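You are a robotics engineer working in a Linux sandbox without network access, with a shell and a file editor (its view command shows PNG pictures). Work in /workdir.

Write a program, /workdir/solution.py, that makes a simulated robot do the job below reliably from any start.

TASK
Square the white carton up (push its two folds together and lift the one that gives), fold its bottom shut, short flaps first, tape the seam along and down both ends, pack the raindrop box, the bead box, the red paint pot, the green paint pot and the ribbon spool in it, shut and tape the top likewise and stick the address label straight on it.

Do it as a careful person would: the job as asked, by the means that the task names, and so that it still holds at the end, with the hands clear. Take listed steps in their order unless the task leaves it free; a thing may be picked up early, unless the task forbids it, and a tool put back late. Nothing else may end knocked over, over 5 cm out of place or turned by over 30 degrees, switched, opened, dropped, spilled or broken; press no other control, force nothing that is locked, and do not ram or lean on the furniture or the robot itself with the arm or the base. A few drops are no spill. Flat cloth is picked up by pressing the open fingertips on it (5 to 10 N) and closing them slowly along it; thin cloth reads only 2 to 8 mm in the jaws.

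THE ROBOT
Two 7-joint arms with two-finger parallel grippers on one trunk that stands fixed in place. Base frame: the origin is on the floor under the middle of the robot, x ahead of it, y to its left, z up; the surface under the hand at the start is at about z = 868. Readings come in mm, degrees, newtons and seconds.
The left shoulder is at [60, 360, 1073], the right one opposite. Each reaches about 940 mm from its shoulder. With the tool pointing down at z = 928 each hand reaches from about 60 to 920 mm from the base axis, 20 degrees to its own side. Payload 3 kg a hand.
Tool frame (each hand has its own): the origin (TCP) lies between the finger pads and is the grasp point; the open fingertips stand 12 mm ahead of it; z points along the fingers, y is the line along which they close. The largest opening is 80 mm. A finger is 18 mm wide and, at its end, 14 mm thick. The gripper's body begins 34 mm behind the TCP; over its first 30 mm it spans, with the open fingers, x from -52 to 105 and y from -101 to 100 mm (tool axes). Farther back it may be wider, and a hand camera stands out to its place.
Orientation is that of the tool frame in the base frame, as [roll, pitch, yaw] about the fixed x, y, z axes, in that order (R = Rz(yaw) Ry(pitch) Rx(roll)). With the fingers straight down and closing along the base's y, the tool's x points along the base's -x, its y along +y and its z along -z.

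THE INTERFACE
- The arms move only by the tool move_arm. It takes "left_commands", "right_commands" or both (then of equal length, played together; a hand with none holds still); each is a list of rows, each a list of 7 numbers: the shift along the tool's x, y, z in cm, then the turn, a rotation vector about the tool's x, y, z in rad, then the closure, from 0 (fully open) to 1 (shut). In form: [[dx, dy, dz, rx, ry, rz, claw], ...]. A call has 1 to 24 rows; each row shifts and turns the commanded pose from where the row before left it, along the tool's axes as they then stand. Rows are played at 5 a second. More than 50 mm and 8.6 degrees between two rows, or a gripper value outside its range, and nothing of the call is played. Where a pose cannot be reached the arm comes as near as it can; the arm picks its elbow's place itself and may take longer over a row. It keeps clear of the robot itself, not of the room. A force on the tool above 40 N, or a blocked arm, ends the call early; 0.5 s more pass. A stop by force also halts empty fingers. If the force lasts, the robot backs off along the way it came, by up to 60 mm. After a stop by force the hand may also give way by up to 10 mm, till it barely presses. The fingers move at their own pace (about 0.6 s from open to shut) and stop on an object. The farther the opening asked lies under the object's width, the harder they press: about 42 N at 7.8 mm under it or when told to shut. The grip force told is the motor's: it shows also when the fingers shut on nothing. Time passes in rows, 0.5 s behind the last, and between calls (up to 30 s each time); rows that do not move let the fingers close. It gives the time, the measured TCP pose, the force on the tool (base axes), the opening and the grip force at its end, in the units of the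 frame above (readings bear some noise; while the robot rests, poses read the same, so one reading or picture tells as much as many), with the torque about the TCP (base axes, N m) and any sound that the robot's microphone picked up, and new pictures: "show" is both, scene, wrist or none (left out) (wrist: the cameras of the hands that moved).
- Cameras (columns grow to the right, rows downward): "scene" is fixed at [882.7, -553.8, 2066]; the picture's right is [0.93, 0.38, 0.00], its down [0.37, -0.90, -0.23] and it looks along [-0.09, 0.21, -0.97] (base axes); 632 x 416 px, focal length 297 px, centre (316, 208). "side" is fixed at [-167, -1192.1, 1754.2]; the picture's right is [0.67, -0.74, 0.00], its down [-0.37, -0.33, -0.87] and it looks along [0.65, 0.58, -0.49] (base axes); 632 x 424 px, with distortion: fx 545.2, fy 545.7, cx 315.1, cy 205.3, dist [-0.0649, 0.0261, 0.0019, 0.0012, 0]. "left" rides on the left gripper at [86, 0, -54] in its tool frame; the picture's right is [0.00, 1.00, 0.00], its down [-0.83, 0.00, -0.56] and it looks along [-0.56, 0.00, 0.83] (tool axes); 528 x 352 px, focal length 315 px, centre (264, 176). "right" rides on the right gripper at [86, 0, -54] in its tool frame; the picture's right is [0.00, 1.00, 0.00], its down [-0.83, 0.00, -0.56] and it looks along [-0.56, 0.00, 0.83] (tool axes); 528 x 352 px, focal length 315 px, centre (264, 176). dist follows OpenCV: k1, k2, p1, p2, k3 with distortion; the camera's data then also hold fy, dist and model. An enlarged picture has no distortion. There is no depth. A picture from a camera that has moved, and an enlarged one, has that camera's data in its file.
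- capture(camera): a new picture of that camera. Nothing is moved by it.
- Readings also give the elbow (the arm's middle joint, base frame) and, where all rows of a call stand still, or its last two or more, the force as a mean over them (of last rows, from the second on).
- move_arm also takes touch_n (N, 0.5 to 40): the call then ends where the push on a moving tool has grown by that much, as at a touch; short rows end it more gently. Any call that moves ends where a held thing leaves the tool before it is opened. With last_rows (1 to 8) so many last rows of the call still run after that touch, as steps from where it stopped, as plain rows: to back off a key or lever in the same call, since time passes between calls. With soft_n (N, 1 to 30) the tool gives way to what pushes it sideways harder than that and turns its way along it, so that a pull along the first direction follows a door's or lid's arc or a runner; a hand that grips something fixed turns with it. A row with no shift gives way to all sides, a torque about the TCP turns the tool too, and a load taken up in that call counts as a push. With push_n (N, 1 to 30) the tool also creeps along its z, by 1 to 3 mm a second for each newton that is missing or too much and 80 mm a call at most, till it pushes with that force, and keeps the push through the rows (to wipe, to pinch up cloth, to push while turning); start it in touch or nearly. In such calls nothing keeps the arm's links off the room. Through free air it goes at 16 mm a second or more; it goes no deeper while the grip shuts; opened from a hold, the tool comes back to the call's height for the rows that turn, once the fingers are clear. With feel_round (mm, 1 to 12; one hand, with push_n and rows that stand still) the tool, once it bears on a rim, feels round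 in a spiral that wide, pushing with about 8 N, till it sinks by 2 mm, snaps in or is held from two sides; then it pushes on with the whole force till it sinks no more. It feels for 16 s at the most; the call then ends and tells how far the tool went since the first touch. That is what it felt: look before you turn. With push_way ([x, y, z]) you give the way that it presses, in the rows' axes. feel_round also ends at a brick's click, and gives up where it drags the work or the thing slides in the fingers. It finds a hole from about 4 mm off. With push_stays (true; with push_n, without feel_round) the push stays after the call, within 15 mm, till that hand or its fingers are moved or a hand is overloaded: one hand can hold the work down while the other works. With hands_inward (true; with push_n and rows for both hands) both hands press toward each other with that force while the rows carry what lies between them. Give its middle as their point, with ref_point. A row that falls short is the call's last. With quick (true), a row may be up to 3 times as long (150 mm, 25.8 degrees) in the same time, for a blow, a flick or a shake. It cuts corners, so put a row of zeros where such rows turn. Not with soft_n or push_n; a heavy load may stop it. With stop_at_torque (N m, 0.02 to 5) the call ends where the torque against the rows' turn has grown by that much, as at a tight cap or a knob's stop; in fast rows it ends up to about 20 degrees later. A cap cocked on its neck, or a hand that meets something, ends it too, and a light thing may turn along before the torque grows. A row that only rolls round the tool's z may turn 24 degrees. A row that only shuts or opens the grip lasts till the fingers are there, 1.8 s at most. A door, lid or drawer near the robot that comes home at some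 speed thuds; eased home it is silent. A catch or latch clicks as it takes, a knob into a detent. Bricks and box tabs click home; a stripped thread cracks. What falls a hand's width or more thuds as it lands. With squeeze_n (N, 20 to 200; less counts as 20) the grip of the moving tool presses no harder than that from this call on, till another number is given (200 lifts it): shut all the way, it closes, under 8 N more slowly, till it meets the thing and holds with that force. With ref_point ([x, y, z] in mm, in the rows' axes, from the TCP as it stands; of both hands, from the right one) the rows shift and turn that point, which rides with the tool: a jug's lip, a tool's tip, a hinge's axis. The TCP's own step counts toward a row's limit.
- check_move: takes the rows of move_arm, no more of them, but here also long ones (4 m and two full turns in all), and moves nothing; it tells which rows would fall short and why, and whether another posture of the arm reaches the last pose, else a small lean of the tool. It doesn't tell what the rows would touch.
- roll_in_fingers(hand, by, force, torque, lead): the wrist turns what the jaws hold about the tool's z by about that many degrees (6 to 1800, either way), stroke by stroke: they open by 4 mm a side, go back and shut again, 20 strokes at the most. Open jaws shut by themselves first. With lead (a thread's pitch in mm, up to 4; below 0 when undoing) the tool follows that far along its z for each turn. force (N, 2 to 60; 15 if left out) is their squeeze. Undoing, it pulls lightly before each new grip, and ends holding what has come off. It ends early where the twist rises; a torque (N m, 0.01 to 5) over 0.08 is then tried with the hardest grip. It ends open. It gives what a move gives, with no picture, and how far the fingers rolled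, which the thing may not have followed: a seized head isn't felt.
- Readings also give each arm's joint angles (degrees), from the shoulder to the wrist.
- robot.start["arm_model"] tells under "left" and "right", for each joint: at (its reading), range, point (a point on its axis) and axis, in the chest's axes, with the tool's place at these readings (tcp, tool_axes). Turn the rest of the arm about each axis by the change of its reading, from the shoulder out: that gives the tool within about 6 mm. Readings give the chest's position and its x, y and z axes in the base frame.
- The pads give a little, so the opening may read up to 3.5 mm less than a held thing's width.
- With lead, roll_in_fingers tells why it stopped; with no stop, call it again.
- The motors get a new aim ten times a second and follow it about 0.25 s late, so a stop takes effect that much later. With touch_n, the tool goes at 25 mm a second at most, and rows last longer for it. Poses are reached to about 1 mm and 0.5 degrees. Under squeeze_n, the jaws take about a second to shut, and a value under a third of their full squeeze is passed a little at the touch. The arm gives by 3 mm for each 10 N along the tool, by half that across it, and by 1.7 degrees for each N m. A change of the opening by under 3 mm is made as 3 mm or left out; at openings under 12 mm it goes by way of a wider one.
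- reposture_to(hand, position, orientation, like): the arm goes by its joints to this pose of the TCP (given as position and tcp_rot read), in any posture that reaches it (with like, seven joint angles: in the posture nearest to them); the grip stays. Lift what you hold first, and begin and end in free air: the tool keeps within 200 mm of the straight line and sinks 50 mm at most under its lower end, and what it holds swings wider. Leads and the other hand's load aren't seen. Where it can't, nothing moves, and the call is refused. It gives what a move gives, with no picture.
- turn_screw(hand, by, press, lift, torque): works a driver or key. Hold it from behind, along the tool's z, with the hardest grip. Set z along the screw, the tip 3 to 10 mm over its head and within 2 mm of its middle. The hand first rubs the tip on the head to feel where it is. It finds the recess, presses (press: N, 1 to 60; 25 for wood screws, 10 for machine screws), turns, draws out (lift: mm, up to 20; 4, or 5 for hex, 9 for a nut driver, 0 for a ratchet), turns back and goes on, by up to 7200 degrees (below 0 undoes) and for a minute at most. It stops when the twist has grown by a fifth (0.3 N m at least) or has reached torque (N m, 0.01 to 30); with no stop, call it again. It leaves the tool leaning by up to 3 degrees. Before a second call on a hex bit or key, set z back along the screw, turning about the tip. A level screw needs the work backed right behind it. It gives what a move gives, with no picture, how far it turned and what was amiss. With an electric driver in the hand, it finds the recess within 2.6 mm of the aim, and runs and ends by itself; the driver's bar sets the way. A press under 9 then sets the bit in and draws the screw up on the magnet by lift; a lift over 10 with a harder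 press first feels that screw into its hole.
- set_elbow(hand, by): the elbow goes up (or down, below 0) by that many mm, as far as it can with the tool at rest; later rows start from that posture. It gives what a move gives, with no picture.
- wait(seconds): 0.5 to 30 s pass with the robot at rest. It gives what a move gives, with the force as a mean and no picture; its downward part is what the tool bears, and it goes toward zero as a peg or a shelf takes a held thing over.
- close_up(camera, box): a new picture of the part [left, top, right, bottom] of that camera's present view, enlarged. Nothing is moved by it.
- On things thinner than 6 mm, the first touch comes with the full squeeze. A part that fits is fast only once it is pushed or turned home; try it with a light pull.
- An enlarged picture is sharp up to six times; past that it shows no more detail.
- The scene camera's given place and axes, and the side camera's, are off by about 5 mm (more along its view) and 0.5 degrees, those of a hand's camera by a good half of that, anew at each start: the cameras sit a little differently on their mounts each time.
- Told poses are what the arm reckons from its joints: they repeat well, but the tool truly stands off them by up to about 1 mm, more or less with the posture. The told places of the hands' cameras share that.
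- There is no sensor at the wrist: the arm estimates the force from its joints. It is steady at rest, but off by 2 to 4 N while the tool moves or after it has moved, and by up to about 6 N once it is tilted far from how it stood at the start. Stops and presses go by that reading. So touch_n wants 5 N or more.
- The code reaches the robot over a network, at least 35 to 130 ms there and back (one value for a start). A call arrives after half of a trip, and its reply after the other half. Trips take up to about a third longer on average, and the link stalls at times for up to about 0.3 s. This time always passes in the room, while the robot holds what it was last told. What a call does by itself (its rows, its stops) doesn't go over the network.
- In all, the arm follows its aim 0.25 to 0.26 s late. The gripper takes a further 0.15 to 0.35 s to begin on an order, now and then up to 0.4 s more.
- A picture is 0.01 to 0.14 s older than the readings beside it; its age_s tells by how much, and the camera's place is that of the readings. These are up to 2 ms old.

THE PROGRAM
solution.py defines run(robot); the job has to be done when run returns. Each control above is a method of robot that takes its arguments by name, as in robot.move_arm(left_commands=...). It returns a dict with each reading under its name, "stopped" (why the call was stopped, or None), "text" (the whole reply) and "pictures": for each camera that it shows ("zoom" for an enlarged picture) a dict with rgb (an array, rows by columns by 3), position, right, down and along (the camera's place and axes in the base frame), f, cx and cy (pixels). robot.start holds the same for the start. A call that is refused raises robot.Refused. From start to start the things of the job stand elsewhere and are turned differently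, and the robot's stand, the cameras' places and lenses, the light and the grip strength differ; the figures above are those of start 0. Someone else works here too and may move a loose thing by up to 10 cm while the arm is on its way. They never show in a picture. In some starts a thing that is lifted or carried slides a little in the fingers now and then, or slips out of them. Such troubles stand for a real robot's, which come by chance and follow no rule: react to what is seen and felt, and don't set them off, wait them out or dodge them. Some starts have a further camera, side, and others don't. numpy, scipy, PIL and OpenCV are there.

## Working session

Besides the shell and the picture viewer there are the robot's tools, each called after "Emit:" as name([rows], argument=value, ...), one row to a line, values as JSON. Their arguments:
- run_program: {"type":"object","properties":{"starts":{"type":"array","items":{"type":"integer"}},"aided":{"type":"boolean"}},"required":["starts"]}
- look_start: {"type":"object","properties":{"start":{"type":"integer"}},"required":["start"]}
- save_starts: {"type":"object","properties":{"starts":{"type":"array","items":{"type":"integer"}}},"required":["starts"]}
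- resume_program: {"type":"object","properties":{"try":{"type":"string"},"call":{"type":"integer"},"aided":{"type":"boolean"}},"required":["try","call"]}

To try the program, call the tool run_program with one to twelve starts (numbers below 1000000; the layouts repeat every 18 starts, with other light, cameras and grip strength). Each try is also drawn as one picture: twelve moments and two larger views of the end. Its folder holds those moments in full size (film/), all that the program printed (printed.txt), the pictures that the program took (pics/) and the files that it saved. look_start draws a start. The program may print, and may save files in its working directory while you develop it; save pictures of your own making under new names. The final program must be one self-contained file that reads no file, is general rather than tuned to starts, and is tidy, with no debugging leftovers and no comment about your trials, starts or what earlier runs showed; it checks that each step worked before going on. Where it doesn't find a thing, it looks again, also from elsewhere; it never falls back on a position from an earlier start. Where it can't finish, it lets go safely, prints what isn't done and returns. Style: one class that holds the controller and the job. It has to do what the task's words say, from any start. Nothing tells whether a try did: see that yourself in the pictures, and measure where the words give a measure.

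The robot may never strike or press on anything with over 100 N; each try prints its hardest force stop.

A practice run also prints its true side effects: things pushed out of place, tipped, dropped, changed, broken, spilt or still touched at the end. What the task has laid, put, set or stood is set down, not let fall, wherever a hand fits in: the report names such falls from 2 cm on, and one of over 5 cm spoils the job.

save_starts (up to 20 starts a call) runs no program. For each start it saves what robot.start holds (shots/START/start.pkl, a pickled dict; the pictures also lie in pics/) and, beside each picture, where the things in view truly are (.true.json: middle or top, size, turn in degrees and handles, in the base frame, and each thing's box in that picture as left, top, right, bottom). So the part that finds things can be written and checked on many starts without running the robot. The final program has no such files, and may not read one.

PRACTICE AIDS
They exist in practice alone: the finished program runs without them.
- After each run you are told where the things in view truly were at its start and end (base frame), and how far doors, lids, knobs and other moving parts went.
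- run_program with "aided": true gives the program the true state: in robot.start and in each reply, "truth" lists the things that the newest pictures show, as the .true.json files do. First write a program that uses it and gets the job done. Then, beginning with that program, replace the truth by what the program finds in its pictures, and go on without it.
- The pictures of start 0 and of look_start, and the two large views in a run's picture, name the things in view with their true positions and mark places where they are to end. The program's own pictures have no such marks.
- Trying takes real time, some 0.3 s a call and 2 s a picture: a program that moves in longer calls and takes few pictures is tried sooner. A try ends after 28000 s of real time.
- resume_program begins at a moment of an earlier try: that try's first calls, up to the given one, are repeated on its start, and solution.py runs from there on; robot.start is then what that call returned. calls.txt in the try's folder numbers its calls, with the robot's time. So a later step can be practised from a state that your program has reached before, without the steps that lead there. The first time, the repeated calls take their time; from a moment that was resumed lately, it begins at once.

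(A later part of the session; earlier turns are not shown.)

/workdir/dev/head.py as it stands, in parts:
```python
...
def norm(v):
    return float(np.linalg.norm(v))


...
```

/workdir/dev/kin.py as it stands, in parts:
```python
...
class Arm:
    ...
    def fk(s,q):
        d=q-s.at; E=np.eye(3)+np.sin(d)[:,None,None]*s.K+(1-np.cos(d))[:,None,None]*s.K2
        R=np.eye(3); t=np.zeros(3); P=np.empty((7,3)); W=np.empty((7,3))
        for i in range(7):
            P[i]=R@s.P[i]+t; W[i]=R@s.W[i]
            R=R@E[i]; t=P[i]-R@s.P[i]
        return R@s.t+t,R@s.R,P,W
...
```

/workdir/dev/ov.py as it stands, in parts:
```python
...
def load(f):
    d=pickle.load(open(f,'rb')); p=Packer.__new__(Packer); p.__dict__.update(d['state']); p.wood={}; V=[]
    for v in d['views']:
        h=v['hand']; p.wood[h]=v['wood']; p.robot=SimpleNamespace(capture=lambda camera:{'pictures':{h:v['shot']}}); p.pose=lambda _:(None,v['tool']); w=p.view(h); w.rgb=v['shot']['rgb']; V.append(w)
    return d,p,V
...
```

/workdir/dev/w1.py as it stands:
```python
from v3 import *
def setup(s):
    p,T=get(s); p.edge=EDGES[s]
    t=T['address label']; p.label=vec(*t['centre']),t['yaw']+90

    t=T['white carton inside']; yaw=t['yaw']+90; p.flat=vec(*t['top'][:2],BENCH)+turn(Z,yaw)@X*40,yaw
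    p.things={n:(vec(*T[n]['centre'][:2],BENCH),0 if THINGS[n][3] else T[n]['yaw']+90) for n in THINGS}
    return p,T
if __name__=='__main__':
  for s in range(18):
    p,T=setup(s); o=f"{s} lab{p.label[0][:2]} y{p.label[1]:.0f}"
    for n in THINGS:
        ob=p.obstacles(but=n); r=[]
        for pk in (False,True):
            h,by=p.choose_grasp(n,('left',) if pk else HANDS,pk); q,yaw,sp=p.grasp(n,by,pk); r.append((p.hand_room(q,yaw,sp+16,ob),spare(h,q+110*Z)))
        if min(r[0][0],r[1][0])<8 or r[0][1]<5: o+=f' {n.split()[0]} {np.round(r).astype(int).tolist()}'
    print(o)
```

```bash
cd /workdir/dev; cat see.py
```

```text
    # ------------------------------------------------------------------ seeing

    def view(self, hand):
        """A picture from that hand's camera; its colours are logarithms, balanced on the bench's wood."""
        shot = self.robot.capture(camera=hand)["pictures"][hand]
        rgb = cv2.GaussianBlur(shot["rgb"].astype(np.float32), (0, 0), 0.8) + 4
        hsv = cv2.cvtColor(rgb / 255, cv2.COLOR_RGB2HSV)
        wood = (abs(hsv[..., 0] - 37) < 12) & (abs(hsv[..., 1] - 0.48) < 0.17)
        if wood.mean() > 0.12:
            self.wood[hand] = np.median(rgb[wood & (hsv[..., 2] >= np.median(hsv[wood, 2]))], axis=0)
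        logs = np.log(rgb / self.wood[hand] * vec(1.26, 1, 0.66)).astype(np.float32)
        tool, free = self.pose(hand)[1], np.ones(wood.shape, np.float32)
        free[FINGER_ROW:] = 0
        return SimpleNamespace(
            hand=hand, tool=tool, eye=vec(*shot["position"]) + tool @ self.mount[hand],
            axes=np.array([shot["right"], shot["down"], shot["along"]]), focus=shot["f"],
            centre=vec(shot["cx"], shot["cy"]) - 0.5, free=free,
            red=logs[..., 0] - logs[..., 1], blue=logs[..., 2] - logs[..., 1],
            light=np.log(rgb.max(axis=2) / self.wood[hand][0]).astype(np.float32))

    def mount_offset(self, hand, views):
        """How far the camera sits from where it is taken to be, by the open fingers' black pads."""
        view = views[-1]
        dark = np.max([each.light for each in views], axis=0) < -1
        dark[:FINGER_ROW - 10] = False
        labels, count = ndimage.label(ndimage.binary_opening(dark, np.ones((5, 5))))
        pads = sorted((np.argwhere(labels == k + 1) for k in range(count)), key=len)[-2:]
        if len(pads) < 2:
            return np.zeros(3)
        first, second = sorted(pads, key=lambda pad: pad[0, 1])
        a, b = first[:, 1].max() + 0.5, second[:, 1].min() - 0.5
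        pixel = vec((a + b) / 2, (first[0, 0] + second[0, 0]) / 2 - 0.5)
        seen = vec(*(pixel - view.centre), view.focus) * 2 * PAD_CORNER[1] / max(b - a, 1)
        offset = PAD_CORNER * vec(1, 0, 1) - view.tool.T @ view.axes.T @ seen - CAMERA
        return offset - self.mount[hand] if norm(offset) < 25 else np.zeros(3)

    def peak(self, views, colours, height, size, region):
        """The place in the region (x0, x1, y0, y1) where a patch of that size has most of the colours."""
        xs, ys = np.arange(region[0], region[1], 3.0), np.arange(region[2], region[3], 3.0)
        grid = np.stack(np.meshgrid(xs, ys, [BENCH + height], indexing="ij"), axis=-1)[:, :, 0]
        seen = sum(sample(view, view.free, grid) for view in views)
        plan = 1
        for rank, colour in enumerate(colours):
            amount = sum(sample(view, shade(view, colour), grid) for view in views) / np.maximum(seen, 1)
            amount = cv2.GaussianBlur(amount, (0, 0), size / 9, borderType=cv2.BORDER_CONSTANT)
            plan = plan * (np.minimum(amount, 0.25) + 0.05 if rank else amount)
        return grid[np.unravel_index(plan.argmax(), plan.shape)][:2]

    def see_edge(self, views):
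        """x of the bench's front edge; its face reaches 30 mm down."""
        xs = np.arange(300.0, 700, 2)
        grid = np.stack(np.meshgrid(xs, np.arange(-600.0, 300, 6), [BENCH - 30], indexing="ij"), axis=-1)[:, :, 0]
        seen = sum(sample(view, view.free, grid) for view in views).sum(axis=1)
        top = sum(sample(view, np.maximum(shade(view, "wood"), shade(view, "paper")), grid) for view in views)
        return float(xs[np.cumsum((top.sum(axis=1) - 0.6 * seen)[::-1])[::-1].argmax()])

    def see_left_end(self, views):
        ys = np.arange(0.0, 560, 3)
        grid = np.stack(np.meshgrid(np.arange(180.0, 430, 6) + self.edge, ys, [BENCH]), axis=-1)[:, :, 0]
        brown = sum(sample(view, shade(view, "brown") - 0.45 * view.free, grid) for view in views)
        return float(ys[np.cumsum(brown.sum(axis=1)[::-1])[::-1].argmax()])

    def flat_shape(self, p):
        return [block(p, p[2], FLAT, BENCH + 3, BENCH + 10)]

    def gun_shape(self, p):
        """Its red hub and handle."""
        return [drum(p[:2] + (turn(Z, p[2]) @ GUN_ROLL)[:2], 36, BENCH + 53, BENCH + 54),
                block(p, p[2], (-152, -23, -25, -5), BENCH + 16, BENCH + 43)]

    def label_shape(self, p):
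        return [block(p, p[2], LABEL, BENCH + LABEL_HEIGHT, BENCH + LABEL_HEIGHT)]

    def carton_shape(self, p):
        """After x, y, yaw and skew come the angles of the flaps that stand up: long ones first."""
        M = turn(Z, p[2]) @ np.column_stack([X, turn(Z, p[3]) @ Y, Z])
        solids = [block(0 * Z, 0, (-HALF_LONG, HALF_LONG, -HALF_WIDE, HALF_WIDE), -self.top, 0)]
        for out, angle in zip((Y, -Y, X, -X), p[4:]):
            s, c = sincos(angle)
            reach, half = (LONG_HINGE, 114) if out[1] else (SHORT_HINGE, 98)
            solids.append(np.array([out * (reach - s * up + c * thick) + Z * (c * up + s * thick - 4 * abs(out[0]))
                                    + vec(-out[1], out[0], 0) * along
                                    for up in (0, FLAP) for thick in (-1.8, 1.8) for along in (-half, half)]))
        return [solid @ M.T + (p[0], p[1], BENCH + self.top) for solid in solids]

    def see_flat(self, views):
        x, y = self.peak(views, ["white"], 10, 300, (self.edge, self.edge + 340, -800, 200))
        p = fit(views, {"white": 2}, self.flat_shape,
                [(x, y + dy, yaw) for dy in (40, 100, 160) for yaw in (-15, 0, 15)], (25, 25, 6))
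        return (vec(p[0], p[1], BENCH), p[2]) if share(views, "white", self.flat_shape(p)) > 0.85 else None

    def see_gun(self, views):
        def by_hub(p):
            return vec(*(p[:2] - (turn(Z, p[2]) @ GUN_ROLL)[:2]), p[2])

        x, y = self.peak(views, ["red"], 53, 70, (self.edge, self.edge + 400, -950, -300))
        p = by_hub(fit(views, {"red": 2}, lambda p: self.gun_shape(by_hub(p)),
                       [(x, y, yaw) for yaw in range(-90, 91, 4)], (8, 8, 3)))
        return (vec(p[0], p[1], BENCH + 29), p[2]) if share(views, "red", self.gun_shape(p)) > 0.7 else None

    def see_label(self, views):
        """The white sheet on the dark feeder."""
        x, y = self.peak(views, ["dark"], 45, 150, (self.edge + 150, self.edge + 500, -300, 350))
        z = BENCH + LABEL_HEIGHT
        rough = fit(views, {"dark": 2, "white": 1}, lambda p: [block(p, p[2], FEEDER, BENCH, z)],
                    [(x + dx, y + dy, yaw) for dx in range(-60, 61, 20) for dy in (-30, 0, 30) for yaw in (-30, 0, 30)],
                    (15, 15, 10))
        p = fit(views, {"paper": 2}, self.label_shape,
                [(rough[0], rough[1], wrap(rough[2] + by, 90)) for by in range(-30, 31, 10)], (10, 10, 6))
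        found = share(views, "paper", self.label_shape(p)) > 0.65 and norm(rough[:2] - p[:2]) < 45
        return (vec(p[0], p[1], z), p[2]) if found else None

    def see_thing(self, name, views, region, base=0):
        """By its colour; its white sticker hardly counts, and a pot has the colour on its lid alone."""
        width, length, height, is_round = THINGS[name]
        bottom, top, count = BENCH + base, BENCH + base + height, 2 if is_round else 3

        def shape(p):
            if is_round:
                return [drum(p, width / 2, top - 10 if "pot" in name else bottom, top)]
            return [block(p, p[2], (-length / 2, length / 2, -width / 2, width / 2), bottom, top)]

        x, y = self.peak(views, [COLOURS[name], "white"], base + height - 8, length, region)
        guesses = [(x + dx, y + dy, yaw)[:count] for dx in (-10, 0, 10) for dy in (-10, 0, 10)
                   for yaw in ([0] if is_round else range(-90, 90, 20))]
        colours, steps = {COLOURS[name]: 2, "white": 1.1}, (5, 5, 10)[:count]
        p = fit(views, colours, shape, guesses, steps)
        if not is_round:
            crosswise = [(*corner, p[2] + 90) for corner in outline(p, p[2], *around((0, 0), (length - width) / 2))]
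            p = fit(views, colours, shape, [p, *crosswise], steps)
        found = share(views, COLOURS[name], shape(p)) > 0.25
        return (vec(p[0], p[1], BENCH), 0 if is_round else p[2]) if found else None

    def see_carton(self, views):
        """Near where it was: its place, its skew and the angles of its flaps."""
        (x, y, _), yaw = self.carton
        guesses = [(x + dx, y + dy, yaw + by, 0) for dx in (-80, -40, 0, 40, 80) for dy in (-80, -40, 0, 40, 80)
                   for by in (-15, 0, 15)]
        p = fit(views, {"white": 2}, lambda p: self.carton_shape([*p, *self.flaps]), guesses, (15, 15, 6, 6))
        p = vec(*p, *self.flaps)
        if self.flaps == AJAR:
            p = fit(views, {"white": 2}, self.carton_shape, [(*p[:4], *pair) for pair in itertools.product((-15, 47, 88), repeat=2)], (4, 4, 2, 2, 6, 6))
        self.views = views
        found = share(views, "white", self.carton_shape(p)) > 0.7
        return ((vec(p[0], p[1], BENCH), p[2]), p[3], p[4:]) if found else None

    def stayed(self, place, shape, colour, *hands):
        """Whether a thing still lies under the hands that are about to take it."""
        views, before = [self.view(hand) for hand in hands], vec(*place[0][:2], place[1])
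        p = fit(views, {colour: 2}, shape, [before], (8, 8, 3))
        return share(views, colour, shape(p)) > 0.6 and (abs(p - before) < (16, 12, 5)).all()

    def patch(self, xs, ys, zs):
        """A block in the carton's frame."""
        return [np.array([self.at(*corner) for corner in itertools.product(xs, ys, zs)])]

    def tape_shows(self):
        """All along the seam, and on the near end, which the right hand's camera faces."""
        pieces = [self.patch((x, x + 50), (-10, 10), (2,)) for x in (-100, -50, 0, 50)]
        return (all(share(self.views, "tape", piece) > 0.7 for piece in pieces)
                and share(self.views[1:], "tape", self.patch((-HALF_LONG,), (-10, 10), (-40, -20))) > 0.5)

    def label_shows(self):
        """Its print makes the flap's light uneven."""
        grid = np.array([[self.at(x, LABEL_PLACE + y, 2) for x in range(-50, 51, 2)] for y in range(-20, 40, 2)])
        return all(sample(view, view.light, grid).std() > 0.04 for view in self.views)

    def lies_inside(self, name):
        """Looks down into the open carton for a thing's colour, from where the hand is and then from all sides."""
        inside = self.patch((-110, 110), (-95, 95), (-self.top, -40))
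        for yaw in (None, 90, -90):
            if yaw:
                self.travel("left", self.carton[0], self.carton[1] + yaw, 80)
            self.move(left=[(None,)] * 2)
            view = self.view("left")
            if cover([view], [shade(view, COLOURS[name])], inside)[0] > 150:
                return True
        return False

    # ----------------------------------------------------------------- looking

    def look(self, target, pitch, distance, **azimuths):
        """Views of a point by the named hands, looking along their azimuths, `pitch` off the vertical."""
        ways = {}
        for hand, way in azimuths.items():
            M, (s, c) = turn(Z, way), sincos(pitch)
            R = M @ turn(Y, CAMERA_PITCH - pitch - 8) @ down()
            p = (target[hand] if isinstance(target, dict) else target) - distance * M @ vec(s, 0, -c) - R @ CAMERA
            ways[hand] = self.swing(hand, p, way, 80)[:-1] + [(p, R, 80)] * 3
        self.move(**ways)
        return [self.view(hand) for hand in azimuths]

    def search(self, what, see, target, pitch, distance, **azimuths):
        """Looks at where a thing was, then from farther off and from other sides."""
        both = HANDS if len(azimuths) > 1 else ()
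        for farther, aside in ((0, 0), (120, 0), (120, 20), (120, -20)):
            self.park(*both)
            views = self.look(target, pitch, distance + farther,
                              **{hand: way + aside for hand, way in azimuths.items()})
            self.park(*both)
            found = see(views)
            if found:
                return found
        raise Stuck(f"could not find the {what}")

    def survey(self):
        """Finds the bench's edge and everything on it, and where the cameras sit on the hands."""
        self.park(*HANDS)
        views = []
        for aside in (0, 170, -170):
            for x, y, pitch, distance, way in ((500, 0, 24, 480, 0), (700, 0, 44, 590, 0), (560, 130, 24, 500, 20)):
                targets = {"left": vec(x, 60 + y + aside, BENCH), "right": vec(x, -480 + y + aside, BENCH)}
                views += self.look(targets, pitch, distance, left=way, right=way)
            for hand in HANDS:
                own = [view for view in views if view.hand == hand]
                offset = self.mount_offset(hand, own)
                self.mount[hand] = self.mount[hand] + offset
                for view in own:
                    view.eye += view.tool @ offset
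            self.edge = self.see_edge(views)
            self.left_end = self.see_left_end(views)
            self.flat, self.gun, self.label = self.see_flat(views), self.see_gun(views), self.see_label(views)
            region = (self.edge, self.edge + 450, -330, self.left_end)
            self.things = {name: self.see_thing(name, views, region) for name in THINGS}
            places = {"carton": self.flat, "tape gun": self.gun, "label": self.label, **self.things}
            missing = [name for name, place in places.items() if place is None]
            if not missing:
                return
        raise Stuck("could not find the " + ", the ".join(missing))

    def find_flat(self):
        middle = self.flat[0] + turn(Z, self.flat[1]) @ vec(0, -100, 0)
        self.flat = self.search("flat carton", self.see_flat, middle, 34, 480, left=-50, right=45)

    def find_carton(self):
        """Tells the angles of its flaps."""
        for _ in range(3):
            before = self.carton[0]
            self.carton, self.skew, angles = self.search(
                "carton", self.see_carton, before + 60 * Z, 42, 500, left=-50, right=50)
            if norm(self.carton[0] - before) < 40:
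                break
        return angles

    def find_gun(self):
        for _ in range(3):
            before, yaw = self.gun
            self.gun = self.search("tape gun", self.see_gun, before - turn(Z, yaw) @ X * 30, 22, 310, right=yaw)
            if norm(self.gun[0] - before) < 25:
                return

    def find_label(self):
        self.label = self.search("label", self.see_label, self.label[0], 42, 340, left=azimuth("left", self.label[0]))

    def find_thing(self, name, hand):
        """Looks where it was, then along the bench."""
        self.park(*(other for other in HANDS if other != hand))
        self.rise(hand, BENCH + 125 if self.carton is None else OVER_FLAPS)
        for middle in [self.things[name][0]] + [vec(self.edge + 180, y, BENCH) for y in (200, -100)]:
            with contextlib.suppress(Stuck):
                self.things[name] = self.search(name, lambda views: self.see_thing(name, views, around(middle, 220)),
                                                middle, 30, 420, **{hand: azimuth(hand, middle)})
                return
        raise Stuck(f"could not find the {name}")
```

```bash
cd /workdir/dev; cat G T; ./G 077_start34 tape2 | cut -c1-190 | grep -v "^SEE\|SKEW\|look\|park" | head -130
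```

```text
#!/usr/bin/env python3
# condensed log of a run: G [run] [from-stage] [to-stage]; repeated callers are folded to their last line
import sys,glob,re
a=sys.argv[1:]+[None]*3
run=sorted(glob.glob('/workdir/runs/*'))[-1] if a[0] in(None,'-') else glob.glob(f'/workdir/runs/{a[0]}'+('' if '_' in a[0] else '*'))[0]
on=a[1] is None; L=[]
for l in open(run+'/log.txt'):
    l=re.sub(r' +',' ',l.rstrip()).replace('[ ','[')
    if l.startswith('== '):
        if l.split()[1]==a[1]: on=True
        if l.split()[1]==a[2]: on=False
    if on: L.append(l)
prev=None
for i,l in enumerate(L):
    w=l.split(); nxt=L[i+1].split() if i+1<len(L) else []
    if len(w)>1 and len(nxt)>1 and w[1]==nxt[1] and re.search('feel|squeeze|lower_pinched|park',w[1]) and not re.search('STOP|SHORT|heard',l): continue
    if '|' in l:
        h,t=l.split('|',1); l=h+('|'+t if t!=prev else ''); prev=t
    print(l[:200])
#!/usr/bin/env python3
# brief of the last N runs (or of named ones): only large SEE errors, stops, results
import sys,glob,re,os
runs=sorted(glob.glob('/workdir/runs/*')); a=sys.argv[1:]
runs=runs[-int(a[0]):] if len(a[0])<3 else [r for r in runs if os.path.basename(r)[:3] in a]
for r in runs:
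    print('##',os.path.basename(r)); stage=''; seen=set()
    for l in open(r+'/log.txt'):
        l=re.sub(r' +',' ',l.rstrip().replace('np.float64','').replace('array','')).replace('[ ','[').split('|')[0]
        if l.startswith('=='): stage=l.split()[1]; continue
        if l.startswith('SEE'):
            m=re.search(r'\d \[([-\d. ]+)\]',l)
            if m:
                e=[abs(float(x)) for x in m.group(1).split()]
                if max(e[:2])<(12 if stage=='plan' else 6) and e[2]<(8 if stage=='plan' else 2.5): continue
            elif 'no truth' in l and 'gun' in l: continue
        elif not re.search('STOP|SHORT|STUCK|^whole False|^label|^NOTE',l) or 'search.look' in l and 'stretched' in l: continue
        key=re.sub(r'[-\d. ]+','',l)[:45]
        if key in seen and not l.startswith('SEE carton'): continue
        seen.add(key); print(stage,l[:150])
== tape2 t=1121.4
1128 tape L[640 81 1209] F[-1 0 0] w80 
1131 tape.hold_flaps L[460 -243 1052] F[-1 1 -1] w80 q[42 31 26 84 -47 67 95] e[203 181 1306] 
1134 tape.hold_flaps L[460 -244 978] F[0 -1 7] w45 q[43 35 24 88 -50 60 100] e[214 169 1288] | C[530 -129 915] y11 t90 lb90 fb90 bb90 rb90 lw90 lt90 ft90 bt90 rt88
1140 hold_flaps.feel L[460 -244 977] F[-1 3 19] w45 
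1144 take_gun.reposture R[547 -774 1124] F[0 0 0] w80 q[-67 19 33 88 -13 78 -44] e[166 -498 1349] 
1146 tape.take_gun R[574 -785 958] F[1 -1 0] w52 
STAYED red [6.4 -0.8 -0.5] 0.89
1149 tape.take_gun R[574 -785 898] F[1 0 0] w52 
1151 take_gun.jaws R[574 -785 898] F[2 -2 2] w22 
1156 attempt.roll_tape R[442 -536 1033] F[1 -2 -2] w22 q[-61 29 25 102 25 123 -7] e[195 -536 1313] 
1161 attempt.roll_tape R[660 -204 1172] F[1 -3 -4] w22 q[-36 35 38 94 74 102 41] e[279 -459 1295] 
1163 attempt.roll_tape R[715 -194 1087] F[0 0 -4] w22 q[-30 48 36 85 72 96 56] e[327 -461 1231] 
1164 roll_tape.roll_on_end R[719 -193 1087] F[0 -1 -4] w22 
1170 roll_on_end.feel R[707 -195 1087] F[6 0 -3] w22 heard=rip | C[530 -130 915] y11 t90 lb90 fb90 bb90 rb90 lw90 lt90 ft90 bt90 rt88
1172 roll_tape.roll_on_end R[694 -198 1146] F[3 0 -2] w23 heard=snap, rip 
1174 attempt.roll_tape R[672 -202 1167] F[-1 -3 -5] w22 q[-37 35 39 95 76 99 55] e[279 -460 1294] 
1182 roll_tape.feel R[671 -202 1158] F[1 -2 2] w22 heard=rip 
1183 roll_tape.roll_on_top R[666 -203 1158] F[1 -1 3] w22 
1184 roll_tape.roll_on_top R[650 -206 1158] F[4 0 8] w22 heard=rip 
1185 roll_tape.roll_on_top R[619 -213 1158] F[2 0 5] w22 heard=rip 
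1186 roll_tape.roll_on_top R[585 -220 1158] F[3 0 4] w22 heard=rip 
1188 roll_tape.roll_on_top R[546 -229 1158] F[0 0 5] w22 heard=rip 
1189 attempt.roll_tape L[461 -243 981] F[0 -1 -2] w43 q[43 34 23 88 -50 61 99] e[213 169 1289] 
1192 attempt.roll_tape L[534 -147 980] F[-2 0 9] w0 q[-10 39 58 118 -11 3 52] e[303 334 1289] heard=rip | C[531 -130 915] y11 t90 lb90 fb90 bb90 rb90 lw90 lt90 ft90 bt90 rt90
1198 roll_tape.feel L[534 -146 978] F[-4 2 29] w0 
1199 roll_tape.roll_on_top R[542 -230 1158] F[2 -1 6] w22 
1200 roll_tape.roll_on_top R[512 -235 1158] F[1 0 5] w22 heard=rip 
1201 roll_tape.roll_on_top R[482 -241 1158] F[2 -3 4] w22 heard=rip 
1202 roll_tape.roll_on_top R[459 -247 1158] F[2 0 5] w22 heard=rip 
1208 attempt.roll_tape R[270 -285 1082] F[3 -1 4] w24 q[-55 -14 28 156 48 128 -39] e[89 -332 1397] 
1209 attempt.roll_tape R[267 -286 1070] F[1 0 4] w27 q[-55 -12 28 157 47 126 -42] e[93 -339 1397] 
1210 roll_tape.roll_on_end R[267 -286 1058] F[2 1 6] w28 
1219 roll_on_end.feel R[284 -282 1057] F[-1 -2 -2] w26 
1221 roll_tape.roll_on_end R[293 -280 1016] F[-1 0 -1] w25 
1224 attempt.roll_tape R[324 -274 1065] F[-2 -1 -4] w22 q[-52 -2 29 151 55 121 -16] e[128 -382 1392] 
1226 attempt.roll_tape R[310 -277 1105] F[1 -2 -5] w22 q[-58 -13 30 157 61 130 13] e[94 -336 1397] heard=snap 
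1226 tape R[310 -276 1105] F[1 -3 -4] w22 
1229 tape R[349 -416 1124] F[0 0 -1] w22 
1231 tape R[408 -501 1093] F[-1 -2 -3] w22 
1232 tape R[442 -535 1036] F[-2 -1 3] w22 
1234 tape R[458 -565 1025] F[1 -1 -2] w22 
1235 tape R[474 -596 1012] F[-1 -3 0] w22 
1237 tape R[490 -628 998] F[-1 -1 0] w22 
1238 tape R[507 -660 982] F[0 0 1] w22 
1239 tape R[523 -691 963] F[-3 0 0] w22 
1240 tape R[540 -723 942] F[1 -1 -2] w22 
1241 tape R[556 -753 921] F[0 0 -3] w22 
1242 tape R[573 -784 899] F[2 0 -1] w22 
1244 tape R[573 -784 1018] F[1 -3 -1] w52 
1246 tape L[535 -147 1043] F[1 0 -4] w0 
NOTE tape does not show
1282 tape L[641 80 1209] F[0 0 -1] w80 
1286 tape.hold_flaps L[462 -243 1052] F[0 0 -1] w80 q[41 30 26 84 -47 66 94] e[203 182 1306] 
1289 tape.hold_flaps L[464 -242 978] F[2 2 6] w42 q[43 35 24 88 -50 60 100] e[215 170 1288] 
1294 hold_flaps.feel L[464 -242 978] F[0 4 18] w42 
1298 take_gun.reposture R[548 -771 1125] F[-1 -2 -1] w80 q[-66 18 32 88 -13 79 -45] e[168 -496 1350] 
1300 tape.take_gun R[577 -783 958] F[0 -2 -2] w52 
STAYED red [6.3 -0.6 -0.4] 0.86
1303 tape.take_gun R[577 -783 899] F[1 0 0] w52 
1305 take_gun.jaws R[578 -783 898] F[-1 2 -1] w22 
1310 attempt.roll_tape R[444 -535 1033] F[0 -1 -3] w22 q[-60 28 24 102 26 123 -7] e[196 -534 1313] 
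1315 attempt.roll_tape R[665 -206 1172] F[1 0 -4] w22 q[-36 34 37 94 75 102 41] e[279 -457 1295] 
1317 attempt.roll_tape R[720 -195 1087] F[0 -2 -3] w22 q[-29 48 33 84 73 96 56] e[328 -456 1233] 
1318 roll_tape.roll_on_end R[724 -194 1086] F[-1 -1 -3] w22 
1326 roll_on_end.feel R[708 -198 1087] F[4 1 -3] w22 heard=rip 
1328 roll_tape.roll_on_end R[694 -201 1147] F[5 0 -2] w23 heard=snap, rip, rip 
1331 attempt.roll_tape R[676 -204 1167] F[2 -1 -5] w22 q[-36 35 38 95 77 98 55] e[279 -458 1295] 
1339 roll_tape.feel R[676 -204 1157] F[0 -1 4] w22 
1340 roll_tape.roll_on_top R[671 -205 1157] F[3 0 4] w22 
1341 roll_tape.roll_on_top R[654 -208 1157] F[2 0 6] w22 heard=rip 
1342 roll_tape.roll_on_top R[625 -213 1157] F[1 -1 6] w22 heard=rip 
1344 roll_tape.roll_on_top R[590 -220 1157] F[3 -1 8] w22 heard=rip 
1345 roll_tape.roll_on_top R[551 -227 1157] F[2 -1 4] w22 heard=rip 
1346 attempt.roll_tape L[463 -242 981] F[1 0 -2] w43 q[43 34 23 88 -50 60 99] e[214 170 1289] 
1349 attempt.roll_tape L[538 -146 980] F[2 2 6] w0 q[-10 39 58 117 -10 4 51] e[305 335 1288] heard=rip, rip 
1353 roll_tape.feel L[538 -146 978] F[-1 4 22] w0 heard=rip 
1355 roll_tape.feel L[538 -146 977] F[-2 5 26] w0 
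1356 roll_tape.roll_on_top R[547 -228 1157] F[3 -1 6] w22 
1357 roll_tape.roll_on_top R[516 -234 1157] F[0 -1 4] w22 heard=rip 
1358 roll_tape.roll_on_top R[486 -239 1157] F[3 1 8] w22 heard=rip 
1360 roll_tape.roll_on_top R[463 -244 1157] F[1 0 5] w22 heard=rip 
1365 attempt.roll_tape R[275 -279 1082] F[6 -1 2] w23 q[-53 -14 27 157 50 127 -38] e[86 -331 1397] heard=rip 
1366 attempt.roll_tape R[270 -279 1068] F[5 -1 3] w26 q[-53 -13 27 158 49 125 -42] e[91 -337 1397] 
1367 roll_tape.roll_on_end R[270 -279 1057] F[3 -1 4] w28 
1376 roll_on_end.feel R[288 -276 1056] F[1 -2 -3] w26 
1378 roll_tape.roll_on_end R[296 -274 1014] F[-2 -2 0] w25 
1381 attempt.roll_tape R[328 -268 1064] F[0 -2 -4] w24 q[-50 -2 28 152 56 121 -16] e[128 -381 1392] 
1383 attempt.roll_tape R[314 -271 1103] F[1 -1 -4] w22 q[-57 -13 30 157 63 129 14] e[93 -335 1397] heard=snap 
1384 tape R[314 -271 1103] F[0 -1 -3] w22 
1385 tape R[350 -412 1123] F[2 -1 -3] w22 
1387 tape R[407 -499 1092] F[0 -2 -4] w22 
1389 tape R[444 -534 1034] F[1 -2 1] w22 
1390 tape R[460 -566 1024] F[0 -1 -3] w22 
1391 tape R[476 -598 1012] F[1 0 -3] w22 
1392 tape R[492 -629 997] F[0 -1 -4] w22 
1394 tape R[509 -660 980] F[-2 -2 -2] w22 
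1395 tape R[525 -691 963] F[0 0 -1] w22 
1396 tape R[541 -724 942] F[0 -1 -2] w22 
1397 tape R[557 -754 920] F[0 -1 -3] w22 
1398 tape R[574 -786 899] F[-1 -2 0] w22 
1401 tape R[574 -786 1018] F[2 -2 0] w52 
1402 tape L[538 -146 1044] F[1 1 -3] w0 | C[530 -130 915] y11 t90 lb90 fb90 bb90 rb90 lw90 lt90 ft90 bt90 rt90
NOTE tape does not show
1440 tape L[640 80 1212] F[-1 0 -2] w80 
1443 tape.hold_flaps L[460 -245 1057] F[-1 0 -2] w80 q[43 30 24 84 -45 67 94] e[198 179 1307] 
1446 tape.hold_flaps L[460 -245 979] F[0 0 0] w45 q[43 35 24 88 -50 60 100] e[214 169 1288] 
1452 hold_flaps.feel L[460 -246 978] F[0 3 12] w45 
1456 take_gun.reposture R[548 -773 1125] F[1 -2 -1] w80 q[-68 19 34 88 -14 78 -44] e[165 -499 1349] 
1458 tape.take_gun R[576 -783 957] F[2 -2 -1] w52 
STAYED red [6.5 -0.8 -0.6] 0.87
1461 tape.take_gun R[576 -783 898] F[0 -1 1] w52 
1463 take_gun.jaws R[576 -784 897] F[-1 -1 0] w22 
1468 attempt.roll_tape R[444 -535 1034] F[1 -1 -2] w22 q[-62 29 25 102 25 123 -6] e[194 -536 1313] 
1472 attempt.roll_tape R[664 -205 1171] F[-2 -2 -3] w22 q[-36 35 39 94 74 102 42] e[280 -460 1293] 
1474 attempt.roll_tape R[719 -193 1087] F[-1 -2 -3] w22 q[-29 48 34 84 73 96 56] e[328 -458 1231] 
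1475 roll_tape.roll_on_end R[722 -192 1086] F[1 -1 -2] w22 
1482 roll_on_end.feel R[710 -195 1087] F[6 0 -3] w22 
1484 roll_tape.roll_on_end R[696 -198 1145] F[5 1 -4] w23 heard=rip, snap, rip 
1486 attempt.roll_tape R[674 -202 1168] F[1 0 -2] w22 q[-37 35 40 95 76 98 55] e[279 -461 1293] 
1494 roll_tape.feel R[674 -202 1158] F[1 0 3] w22 heard=rip 
1495 roll_tape.feel R[674 -202 1158] F[0 0 6] w22 
1496 roll_tape.roll_on_top R[670 -202 1158] F[2 -1 7] w22 
1496 roll_tape.roll_on_top R[653 -206 1158] F[4 0 8] w22 heard=rip 
1498 roll_tape.roll_on_top R[623 -212 1158] F[0 -1 4] w22 heard=rip 
1499 roll_tape.roll_on_top R[589 -219 1158] F[1 -1 6] w22 heard=rip 
1500 roll_tape.roll_on_top R[549 -227 1158] F[1 1 4] w22 heard=rip 
1501 attempt.roll_tape L[461 -245 985] F[0 0 -2] w45 q[43 34 24 87 -50 61 99] e[213 170 1290] 
1504 attempt.roll_tape L[534 -149 981] F[-1 0 -1] w0 q[-10 39 57 118 -10 4 52] e[303 332 1290] heard=rip 
1509 roll_tape.feel L[534 -148 979] F[-3 1 17] w0 
```

```bash
cd /workdir/dev; for r in ../runs/077_*; do echo $r; grep -h "^edge" $r/log.txt | cut -c1-110; grep -h -B2 -A1 "roll_tape.roll_on_end R" $r/log.txt | grep -B1 -A1 "roll_tape.roll_on_end R\[ *[23]" | cut -d'|' -f1 | tr -s ' ' | grep -v "^--" | grep -v "feel" | cut -c1-130; done; cat gs.py | head -60
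```

```text
../runs/077_start19
edge 426.0 321.0 station (array([ 574., -195.,  868.]), 10.4) square [ 526.  -149.1  868. ] pack [ 538. -165. 
558 attempt.roll_tape R[ 281 -244 1165] F[ 0 -1 -4] w22 q[-29 -28 6 158 62 130 -22] e[ -2 -314 1390] 
560 roll_tape.roll_on_end R[ 281 -243 1153] F[ 0 -1 -2] w22 
569 roll_tape.roll_on_end R[ 298 -240 1111] F[-13 -6 0] w22 heard=rip 
572 attempt.roll_tape R[ 340 -234 1160] F[ 0 -1 -4] w22 q[-30 -17 11 152 70 127 0] e[ 51 -336 1399] 
1235 attempt.roll_tape R[ 289 -247 1065] F[ 2 -2 -3] w22 q[-28 -10 9 157 54 119 -38] e[ 85 -358 1399] 
1236 roll_tape.roll_on_end R[ 289 -248 1053] F[ 1 -3 -3] w22 
1245 roll_tape.roll_on_end R[ 306 -243 1012] F[-10 -5 -1] w22 heard=rip, snap, rip 
1249 attempt.roll_tape R[ 348 -236 1060] F[ 1 -2 -4] w22 q[-26 0 10 150 62 117 -14] e[ 138 -382 1389] 
../runs/077_start20
edge 422.0 324.0 station (array([ 574., -190.,  868.]), 10.6) square [ 522.  -248.9  868. ] pack [ 534. -170. 
515 attempt.roll_tape R[ 296 -255 1167] F[ 0 0 -2] w22 q[-50 -25 26 152 61 138 -28] e[ 46 -286 1391] 
516 roll_tape.roll_on_end R[ 296 -256 1155] F[ 0 -1 -2] w22 
523 roll_tape.roll_on_end R[ 313 -251 1113] F[-8 -2 0] w23 heard=rip 
527 attempt.roll_tape R[ 354 -243 1162] F[ 0 0 -6] w22 q[-51 -15 32 147 69 133 -2] e[ 85 -320 1396] 
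1157 attempt.roll_tape R[ 297 -249 1068] F[ 0 1 -3] w22 q[-54 -11 35 155 56 123 -40] e[ 100 -334 1396] 
1158 roll_tape.roll_on_end R[ 298 -249 1056] F[-1 0 -4] w22 
1164 roll_tape.roll_on_end R[ 311 -246 1015] F[-9 -3 0] w23 heard=rip, snap, rip 
1167 attempt.roll_tape R[ 355 -238 1063] F[-2 -1 -5] w22 q[-52 0 36 149 62 117 -13] e[ 141 -385 1389] 
../runs/077_start27
edge 470.0 381.0 station (array([ 602., -180.,  868.]), 8.2) square [ 570.  -133.6  868. ] pack [ 582. -120.  
../runs/077_start28
edge 422.0 321.0 station (array([ 574., -190.,  868.]), 10.6) square [ 522.  -178.6  868. ] pack [ 534. -170. 
568 attempt.roll_tape R[ 281 -241 1164] F[-1 1 -4] w22 q[-43 -28 20 156 63 136 -26] e[ 18 -282 1387] 
569 roll_tape.roll_on_end R[ 282 -241 1152] F[-2 0 -4] w22 
578 roll_tape.roll_on_end R[ 304 -237 1111] F[-8 -2 -2] w23 heard=rip 
582 attempt.roll_tape R[ 340 -230 1160] F[ 0 -2 -3] w23 q[-44 -18 25 152 71 131 -1] e[ 62 -313 1396] 
1203 attempt.roll_tape R[ 287 -246 1067] F[-2 -1 -3] w22 q[-52 -12 33 157 55 123 -41] e[ 95 -330 1396] 
1204 roll_tape.roll_on_end R[ 287 -247 1056] F[-3 1 -3] w22 
1215 roll_tape.roll_on_end R[ 310 -241 1014] F[-10 -2 -1] w24 heard=rip, snap, rip 
1218 attempt.roll_tape R[ 345 -234 1063] F[-2 -1 -3] w23 q[-49 -1 34 150 62 118 -14] e[ 135 -377 1390] 
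../runs/077_start31
edge 474.0 471.0 station (array([622., -85., 868.]), 10.0) square [574.  -44.1 868. ] pack [586. -85. 868.] mo
526 attempt.roll_tape R[ 336 -146 1166] F[-3 -2 -5] w22 q[-41 -26 36 152 83 127 -19] e[ 32 -270 1386] 
527 roll_tape.roll_on_end R[ 336 -146 1154] F[-2 -3 -4] w22 
536 roll_tape.roll_on_end R[ 356 -140 1112] F[-10 -3 -2] w23 heard=rip 
539 attempt.roll_tape R[ 394 -135 1162] F[-4 -2 -4] w23 q[-42 -14 40 146 87 120 3] e[ 85 -309 1395] 
1214 attempt.roll_tape R[ 341 -144 1066] F[-3 -2 -5] w22 q[-42 -7 42 152 74 112 -33] e[ 112 -331 1394] 
1215 roll_tape.roll_on_end R[ 341 -143 1054] F[-3 -2 -5] w22 
1225 roll_tape.roll_on_end R[ 363 -139 1013] F[-10 -5 -2] w24 heard=rip, snap, rip 
1228 attempt.roll_tape R[ 399 -132 1062] F[-3 -3 -4] w23 q[-40 6 42 144 77 106 -9] e[ 167 -379 1381] 
../runs/077_start32
edge 422.0 321.0 station (array([ 570., -205.,  868.]), 10.4) square [ 522.  -202.4  868. ] pack [ 534. -170. 
562 attempt.roll_tape R[ 288 -270 1165] F[ 0 7 -8] w22 q[-52 -24 25 151 57 140 -30] e[ 50 -288 1391] 
563 roll_tape.roll_on_end R[ 288 -269 1153] F[ 0 6 -6] w22 
571 roll_tape.roll_on_end R[ 305 -264 1112] F[-10 4 -3] w22 heard=rip 
574 attempt.roll_tape R[ 345 -255 1160] F[-1 6 -7] w22 q[-53 -15 32 147 66 134 -3] e[ 86 -321 1396] 
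1211 attempt.roll_tape R[ 285 -264 1068] F[ 0 6 -3] w22 q[-54 -12 32 156 52 124 -41] e[ 96 -336 1397] 
1212 roll_tape.roll_on_end R[ 286 -263 1056] F[ 2 6 -4] w22 
1221 roll_tape.roll_on_end R[ 302 -260 1015] F[-11 5 -2] w22 heard=rip, snap, rip 
1224 attempt.roll_tape R[ 342 -252 1063] F[-2 7 -6] w22 q[-51 0 32 150 59 119 -14] e[ 135 -383 1390] 
../runs/077_start34
edge 422.0 273.0 station (array([ 558., -235.,  868.]), 10.399999999999999) square [ 522.  -284.9  868. ] pack
590 attempt.roll_tape R[ 262 -292 1166] F[-1 -1 -1] w22 q[-52 -26 20 153 51 142 -33] e[ 39 -287 1391] 
591 roll_tape.roll_on_end R[ 263 -291 1154] F[ 0 -1 -1] w22 
601 roll_tape.roll_on_end R[ 287 -285 1113] F[-7 -1 -2] w24 heard=rip 
604 attempt.roll_tape R[ 320 -278 1162] F[-2 -1 -2] w24 q[-53 -17 26 149 61 137 -6] e[ 75 -319 1397] 
1209 attempt.roll_tape R[ 267 -286 1070] F[1 0 4] w27 q[-55 -12 28 157 47 126 -42] e[ 93 -339 1397] 
1210 roll_tape.roll_on_end R[ 267 -286 1058] F[2 1 6] w28 
1221 roll_tape.roll_on_end R[ 293 -280 1016] F[-1 0 -1] w25 
1224 attempt.roll_tape R[ 324 -274 1065] F[-2 -1 -4] w22 q[-52 -2 29 151 55 121 -16] e[ 128 -382 1392] 
1366 attempt.roll_tape R[ 270 -279 1068] F[ 5 -1 3] w26 q[-53 -13 27 158 49 125 -42] e[ 91 -337 1397] 
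1367 roll_tape.roll_on_end R[ 270 -279 1057] F[ 3 -1 4] w28 
1378 roll_tape.roll_on_end R[ 296 -274 1014] F[-2 -2 0] w25 
1381 attempt.roll_tape R[ 328 -268 1064] F[ 0 -2 -4] w24 q[-50 -2 28 152 56 121 -16] e[ 128 -381 1392] 
1520 attempt.roll_tape R[ 269 -283 1071] F[4 0 3] w26 q[-55 -13 29 157 48 126 -42] e[ 92 -336 1397] 
1521 roll_tape.roll_on_end R[ 270 -283 1059] F[5 0 4] w28 
1527 roll_tape.roll_on_end R[ 288 -279 1016] F[ 0 -1 -1] w26 
1531 attempt.roll_tape R[ 327 -272 1065] F[ 0 0 -3] w22 q[-52 -2 30 151 56 121 -16] e[ 129 -382 1392] 
../runs/077_start36
edge 526.0 375.0 station (array([ 650., -115.,  868.]), 6.0) square [ 626.  -143.6  868. ] pack [638. -45. 868
# offline: right arm along the gun's path; clearance of the handle from the arm's axes
import kin,pickle,sys
from w1 import *
ROLL=[-600,-630,-700,-640,-670,-640,-560,-570,-705,-590,-630,-555,-680,-535,-675,-545,-765,-505]
def seg(p,a,b):
    t=np.clip((p-a)@(b-a)/((b-a)@(b-a)),0,1); return norm(p-a-t*(b-a))
def sim(s,drift=3,verbose=False):
    p,T=setup(s); arm=kin.Arm(pickle.load(open('/workdir/shots/8/start.pkl','rb')),'right')
    p.gun=vec(p.edge+185,ROLL[s]-11,897),10; p.choose_places(); out=f'{s} e{p.edge} st{p.station[0][:2]} {p.station[1]}'
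    for top in (TOP_UPTURNED,TOP_UPRIGHT):
        p.top=top; p.carton=p.station[0],p.station[1]+drift; W=[]
        p.must=lambda mm=0,deg=0,**w:W.extend([(x,tag[0]) for x in w.get('right',[]) if x[0] is not None]); p.shift=lambda *a,**k:0; p.feel=lambda *a,**k:8; p.jaws=lambda *a:0; p.force=lambda h:vec(0,0,9)
        class H(str):
            def __contains__(s,x): return True
        P=type('P',(Packer,),{'heard':property(lambda s:H(),lambda s,v:0)}); p.__class__=P
        tag=['tip']; p.must(right=p.gun_tipping()); tag=['tape']; p.roll_tape(False); tag=['back']; p.put_gun_back()
        q=np.radians([-13,-38,-4,131,-3,87,-17.]); q=arm.follow(q,[W[0][0][:2]])[0][-1]; R=[]
        for w,t in W:
            qs,e=arm.follow(q,[w[:2]]); q=qs[-1]; c=[]
            for x in qs:
                t0,M,J,_=arm.fk(x); c.append(min(seg(t0+M@vec(108,0,29),a,b) for a,b in((J[0],J[2]),(J[3],J[4]))))
            R.append((min(c),e,arm.margin(q).min(),arm.margin(q).argmin()+1))
            if verbose: print(t,w[0],np.degrees(q).round(),np.array(R[-1]))
        R=np.array(R); i=R[:,0].argmin(); j=R[:,1].argmax(); k=R[:,2].argmin(); out+=f' | clr {R[i,0]:.0f}@{i} err {R[j,1]:.0f}@{j} q{R[k,3]:.0f} {R[k,2]:.0f}@{k}'
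    print(out)
if __name__=='__main__':
    if len(sys.argv)>1: sim(int(sys.argv[1]),verbose=True)
    else:
        for s in range(18): sim(s)
```

```bash
cd /workdir/dev; cat w1.py | head -40; cat w3.py; cat > g4.py <<'EOF'
import kin,pickle,numpy as np
arm=kin.Arm(pickle.load(open('/workdir/shots/8/start.pkl','rb')),'right')
def seg(p,a,b):
    t=np.clip((p-a)@(b-a)/((b-a)@(b-a)),0,1); return np.linalg.norm(p-a-t*(b-a))
np.set_printoptions(precision=0,suppress=True)
for n,q in (('19a',[-29,-28,6,158,62,130,-22]),('19b',[-28,-10,9,157,54,119,-38]),('20b',[-54,-11,35,155,56,123,-40]),('28a',[-43,-28,20,156,63,136,-26]),('28b',[-52,-12,33,157,55,123,-41]),('32a',[-52,-24,25,151,57,140,-30]),('32b',[-54,-12,32,156,52,124,-41]),('34a',[-52,-26,20,153,51,142,-33]),('34b',[-55,-12,28,157,47,126,-42]),('34b0',[-55,-14,28,156,48,128,-39])):
    t0,M,J,_=arm.fk(np.radians(q)); h=t0+M@np.array([108,0,29.])
    print(n,t0,h,round(seg(h,J[0],J[2])),round(seg(h,J[3],J[4])),J[0],J[1],J[2], round(np.hypot(h[0]-60,h[1]+360)))
EOF
python3 g4.py; grep -h "roll_tape R" ../runs/077_start32/log.txt | cut -d'|' -f1 | tr -s ' ' | cut -c1-120
```

```text
from v3 import *
def setup(s):
    p,T=get(s); p.edge=EDGES[s]
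    t=T['address label']; p.label=vec(*t['centre']),t['yaw']+90

    t=T['white carton inside']; yaw=t['yaw']+90; p.flat=vec(*t['top'][:2],BENCH)+turn(Z,yaw)@X*40,yaw
    p.things={n:(vec(*T[n]['centre'][:2],BENCH),0 if THINGS[n][3] else T[n]['yaw']+90) for n in THINGS}
    return p,T
if __name__=='__main__':
  for s in range(18):
    p,T=setup(s); o=f"{s} lab{p.label[0][:2]} y{p.label[1]:.0f}"
    for n in THINGS:
        ob=p.obstacles(but=n); r=[]
        for pk in (False,True):
            h,by=p.choose_grasp(n,('left',) if pk else HANDS,pk); q,yaw,sp=p.grasp(n,by,pk); r.append((p.hand_room(q,yaw,sp+16,ob),spare(h,q+110*Z)))
        if min(r[0][0],r[1][0])<8 or r[0][1]<5: o+=f' {n.split()[0]} {np.round(r).astype(int).tolist()}'
    print(o)
from ov import *
import json
EDGES=[510,425,432,435,385,372,375,488,385,470,437,452,520,490,385,485,430,430]
LEFT=[378,321,324,320,273,324,424,420,270,374,300,420,340,474,320,400,320,474]
def setup(k):
    T={}
    for f in glob.glob(f'/workdir/shots/{k}/pics/*.true.json'): T.update({x['name']:x for x in json.load(open(f))['things']})
    p=Packer.__new__(Packer); p.edge=EDGES[k]; p.left_end=LEFT[k]; g=lambda n,o:(vec(*T[n]['centre']),wrap(T[n]['yaw']+o))
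    p.label=g('address label',90); p.flat=g('white carton',90); p.gun=vec(p.edge+190,p.flat[0][1]-450,897),0; p.carton=None
    p.things={n:(g(n,90)[0]*vec(1,1,0)+BENCH*Z,g(n,90)[1]) for n in THINGS}; p.choose_places(); return p
if __name__=='__main__':
  for k in range(18):
    try: p=setup(k)
    except KeyError as e: print(k,e); continue
    p.carton=p.station[0]+vec(0,-4,0),p.station[1]+2; p.top=94; L=[]; p.drag=lambda h,a,y,b,*_:L.append(b-a); p.find_carton=lambda:0; p.clear_feeder()
    print(k,p.station[0][:2],p.label[0][:2],p.label[1],p.gun[0][:2],L)
19a [ 282. -245. 1162.] [ 184. -261. 1214.] 189 156 [  60. -360. 1073.] [  60. -360. 1073.] [ -70. -288. 1352.] 159
19b [ 291. -249. 1064.] [ 194. -268. 1116.] 165 197 [  60. -360. 1073.] [  60. -360. 1073.] [  12. -334. 1384.] 162
20b [ 301. -250. 1069.] [ 204. -269. 1119.] 171 189 [  60. -360. 1073.] [  60. -360. 1073.] [  25. -311. 1383.] 170
28a [ 285. -243. 1164.] [ 187. -261. 1215.] 183 140 [  60. -360. 1073.] [  60. -360. 1073.] [ -48. -259. 1352.] 161
28b [ 288. -248. 1064.] [ 190. -268. 1116.] 160 190 [  60. -360. 1073.] [  60. -360. 1073.] [  20. -308. 1382.] 159
32a [ 291. -274. 1168.] [ 194. -296. 1219.] 170 126 [  60. -360. 1073.] [  60. -360. 1073.] [ -19. -259. 1362.] 149
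32b [ 287. -265. 1067.] [ 189. -285. 1119.] 151 186 [  60. -360. 1073.] [  60. -360. 1073.] [  21. -307. 1382.] 150
34a [ 265. -294. 1167.] [ 168. -315. 1218.] 145 119 [  60. -360. 1073.] [  60. -360. 1073.] [ -25. -251. 1357.] 117
34b [ 269. -288. 1068.] [ 173. -307. 1122.] 127 180 [  60. -360. 1073.] [  60. -360. 1073.] [  22. -306. 1382.] 125
34b0 [ 274. -288. 1081.] [ 179. -307. 1137.] 134 171 [  60. -360. 1073.] [  60. -360. 1073.] [  16. -297. 1380.] 130
511 attempt.roll_tape R[ 442 -506 1034] F[-2 6 -1] w22 q[-61 26 27 107 26 120 -6] e[ 190 -522 1325] 
516 attempt.roll_tape R[ 678 -178 1268] F[-2 7 -9] w22 q[-34 33 42 85 78 101 53] e[ 277 -442 1303] 
518 attempt.roll_tape R[ 734 -165 1183] F[-1 8 -8] w22 q[-27 45 37 77 75 95 66] e[ 323 -439 1249] 
531 attempt.roll_tape R[ 690 -174 1262] F[ 0 6 -7] w22 q[-33 32 41 86 80 98 66] e[ 276 -439 1305] 
561 attempt.roll_tape R[ 292 -268 1177] F[-2 6 -8] w22 q[-52 -25 26 150 59 141 -26] e[ 47 -283 1390] 
562 attempt.roll_tape R[ 288 -270 1165] F[ 0 7 -8] w22 q[-52 -24 25 151 57 140 -30] e[ 50 -288 1391] 
574 attempt.roll_tape R[ 345 -255 1160] F[-1 6 -7] w22 q[-53 -15 32 147 66 134 -3] e[ 86 -321 1396] 
576 attempt.roll_tape R[ 331 -259 1200] F[-1 6 -7] w22 q[-56 -26 29 153 75 142 30] e[ 53 -276 1389] heard=snap 
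1162 attempt.roll_tape R[ 441 -506 1034] F[ 0 4 -2] w22 q[-61 25 26 107 27 121 -7] e[ 191 -521 1326] 
1167 attempt.roll_tape R[ 678 -182 1168] F[-2 7 -7] w22 q[-34 38 39 91 74 99 43] e[ 292 -453 1283] 
1169 attempt.roll_tape R[ 735 -172 1083] F[-1 7 -6] w22 q[-26 51 35 79 72 94 58] e[ 341 -447 1215] 
1180 attempt.roll_tape R[ 691 -181 1164] F[-2 7 -6] w22 q[-33 38 38 91 76 97 56] e[ 294 -451 1281] heard=rip 
1210 attempt.roll_tape R[ 289 -262 1081] F[ 0 6 -6] w22 q[-54 -13 32 155 53 126 -37] e[ 93 -330 1397] 
1211 attempt.roll_tape R[ 285 -264 1068] F[ 0 6 -3] w22 q[-54 -12 32 156 52 124 -41] e[ 96 -336 1397] 
1224 attempt.roll_tape R[ 342 -252 1063] F[-2 7 -6] w22 q[-51 0 32 150 59 119 -14] e[ 135 -383 1390] 
1225 attempt.roll_tape R[ 329 -255 1104] F[-1 7 -8] w22 q[-56 -12 33 156 66 128 16] e[ 97 -334 1396] heard=snap 
```

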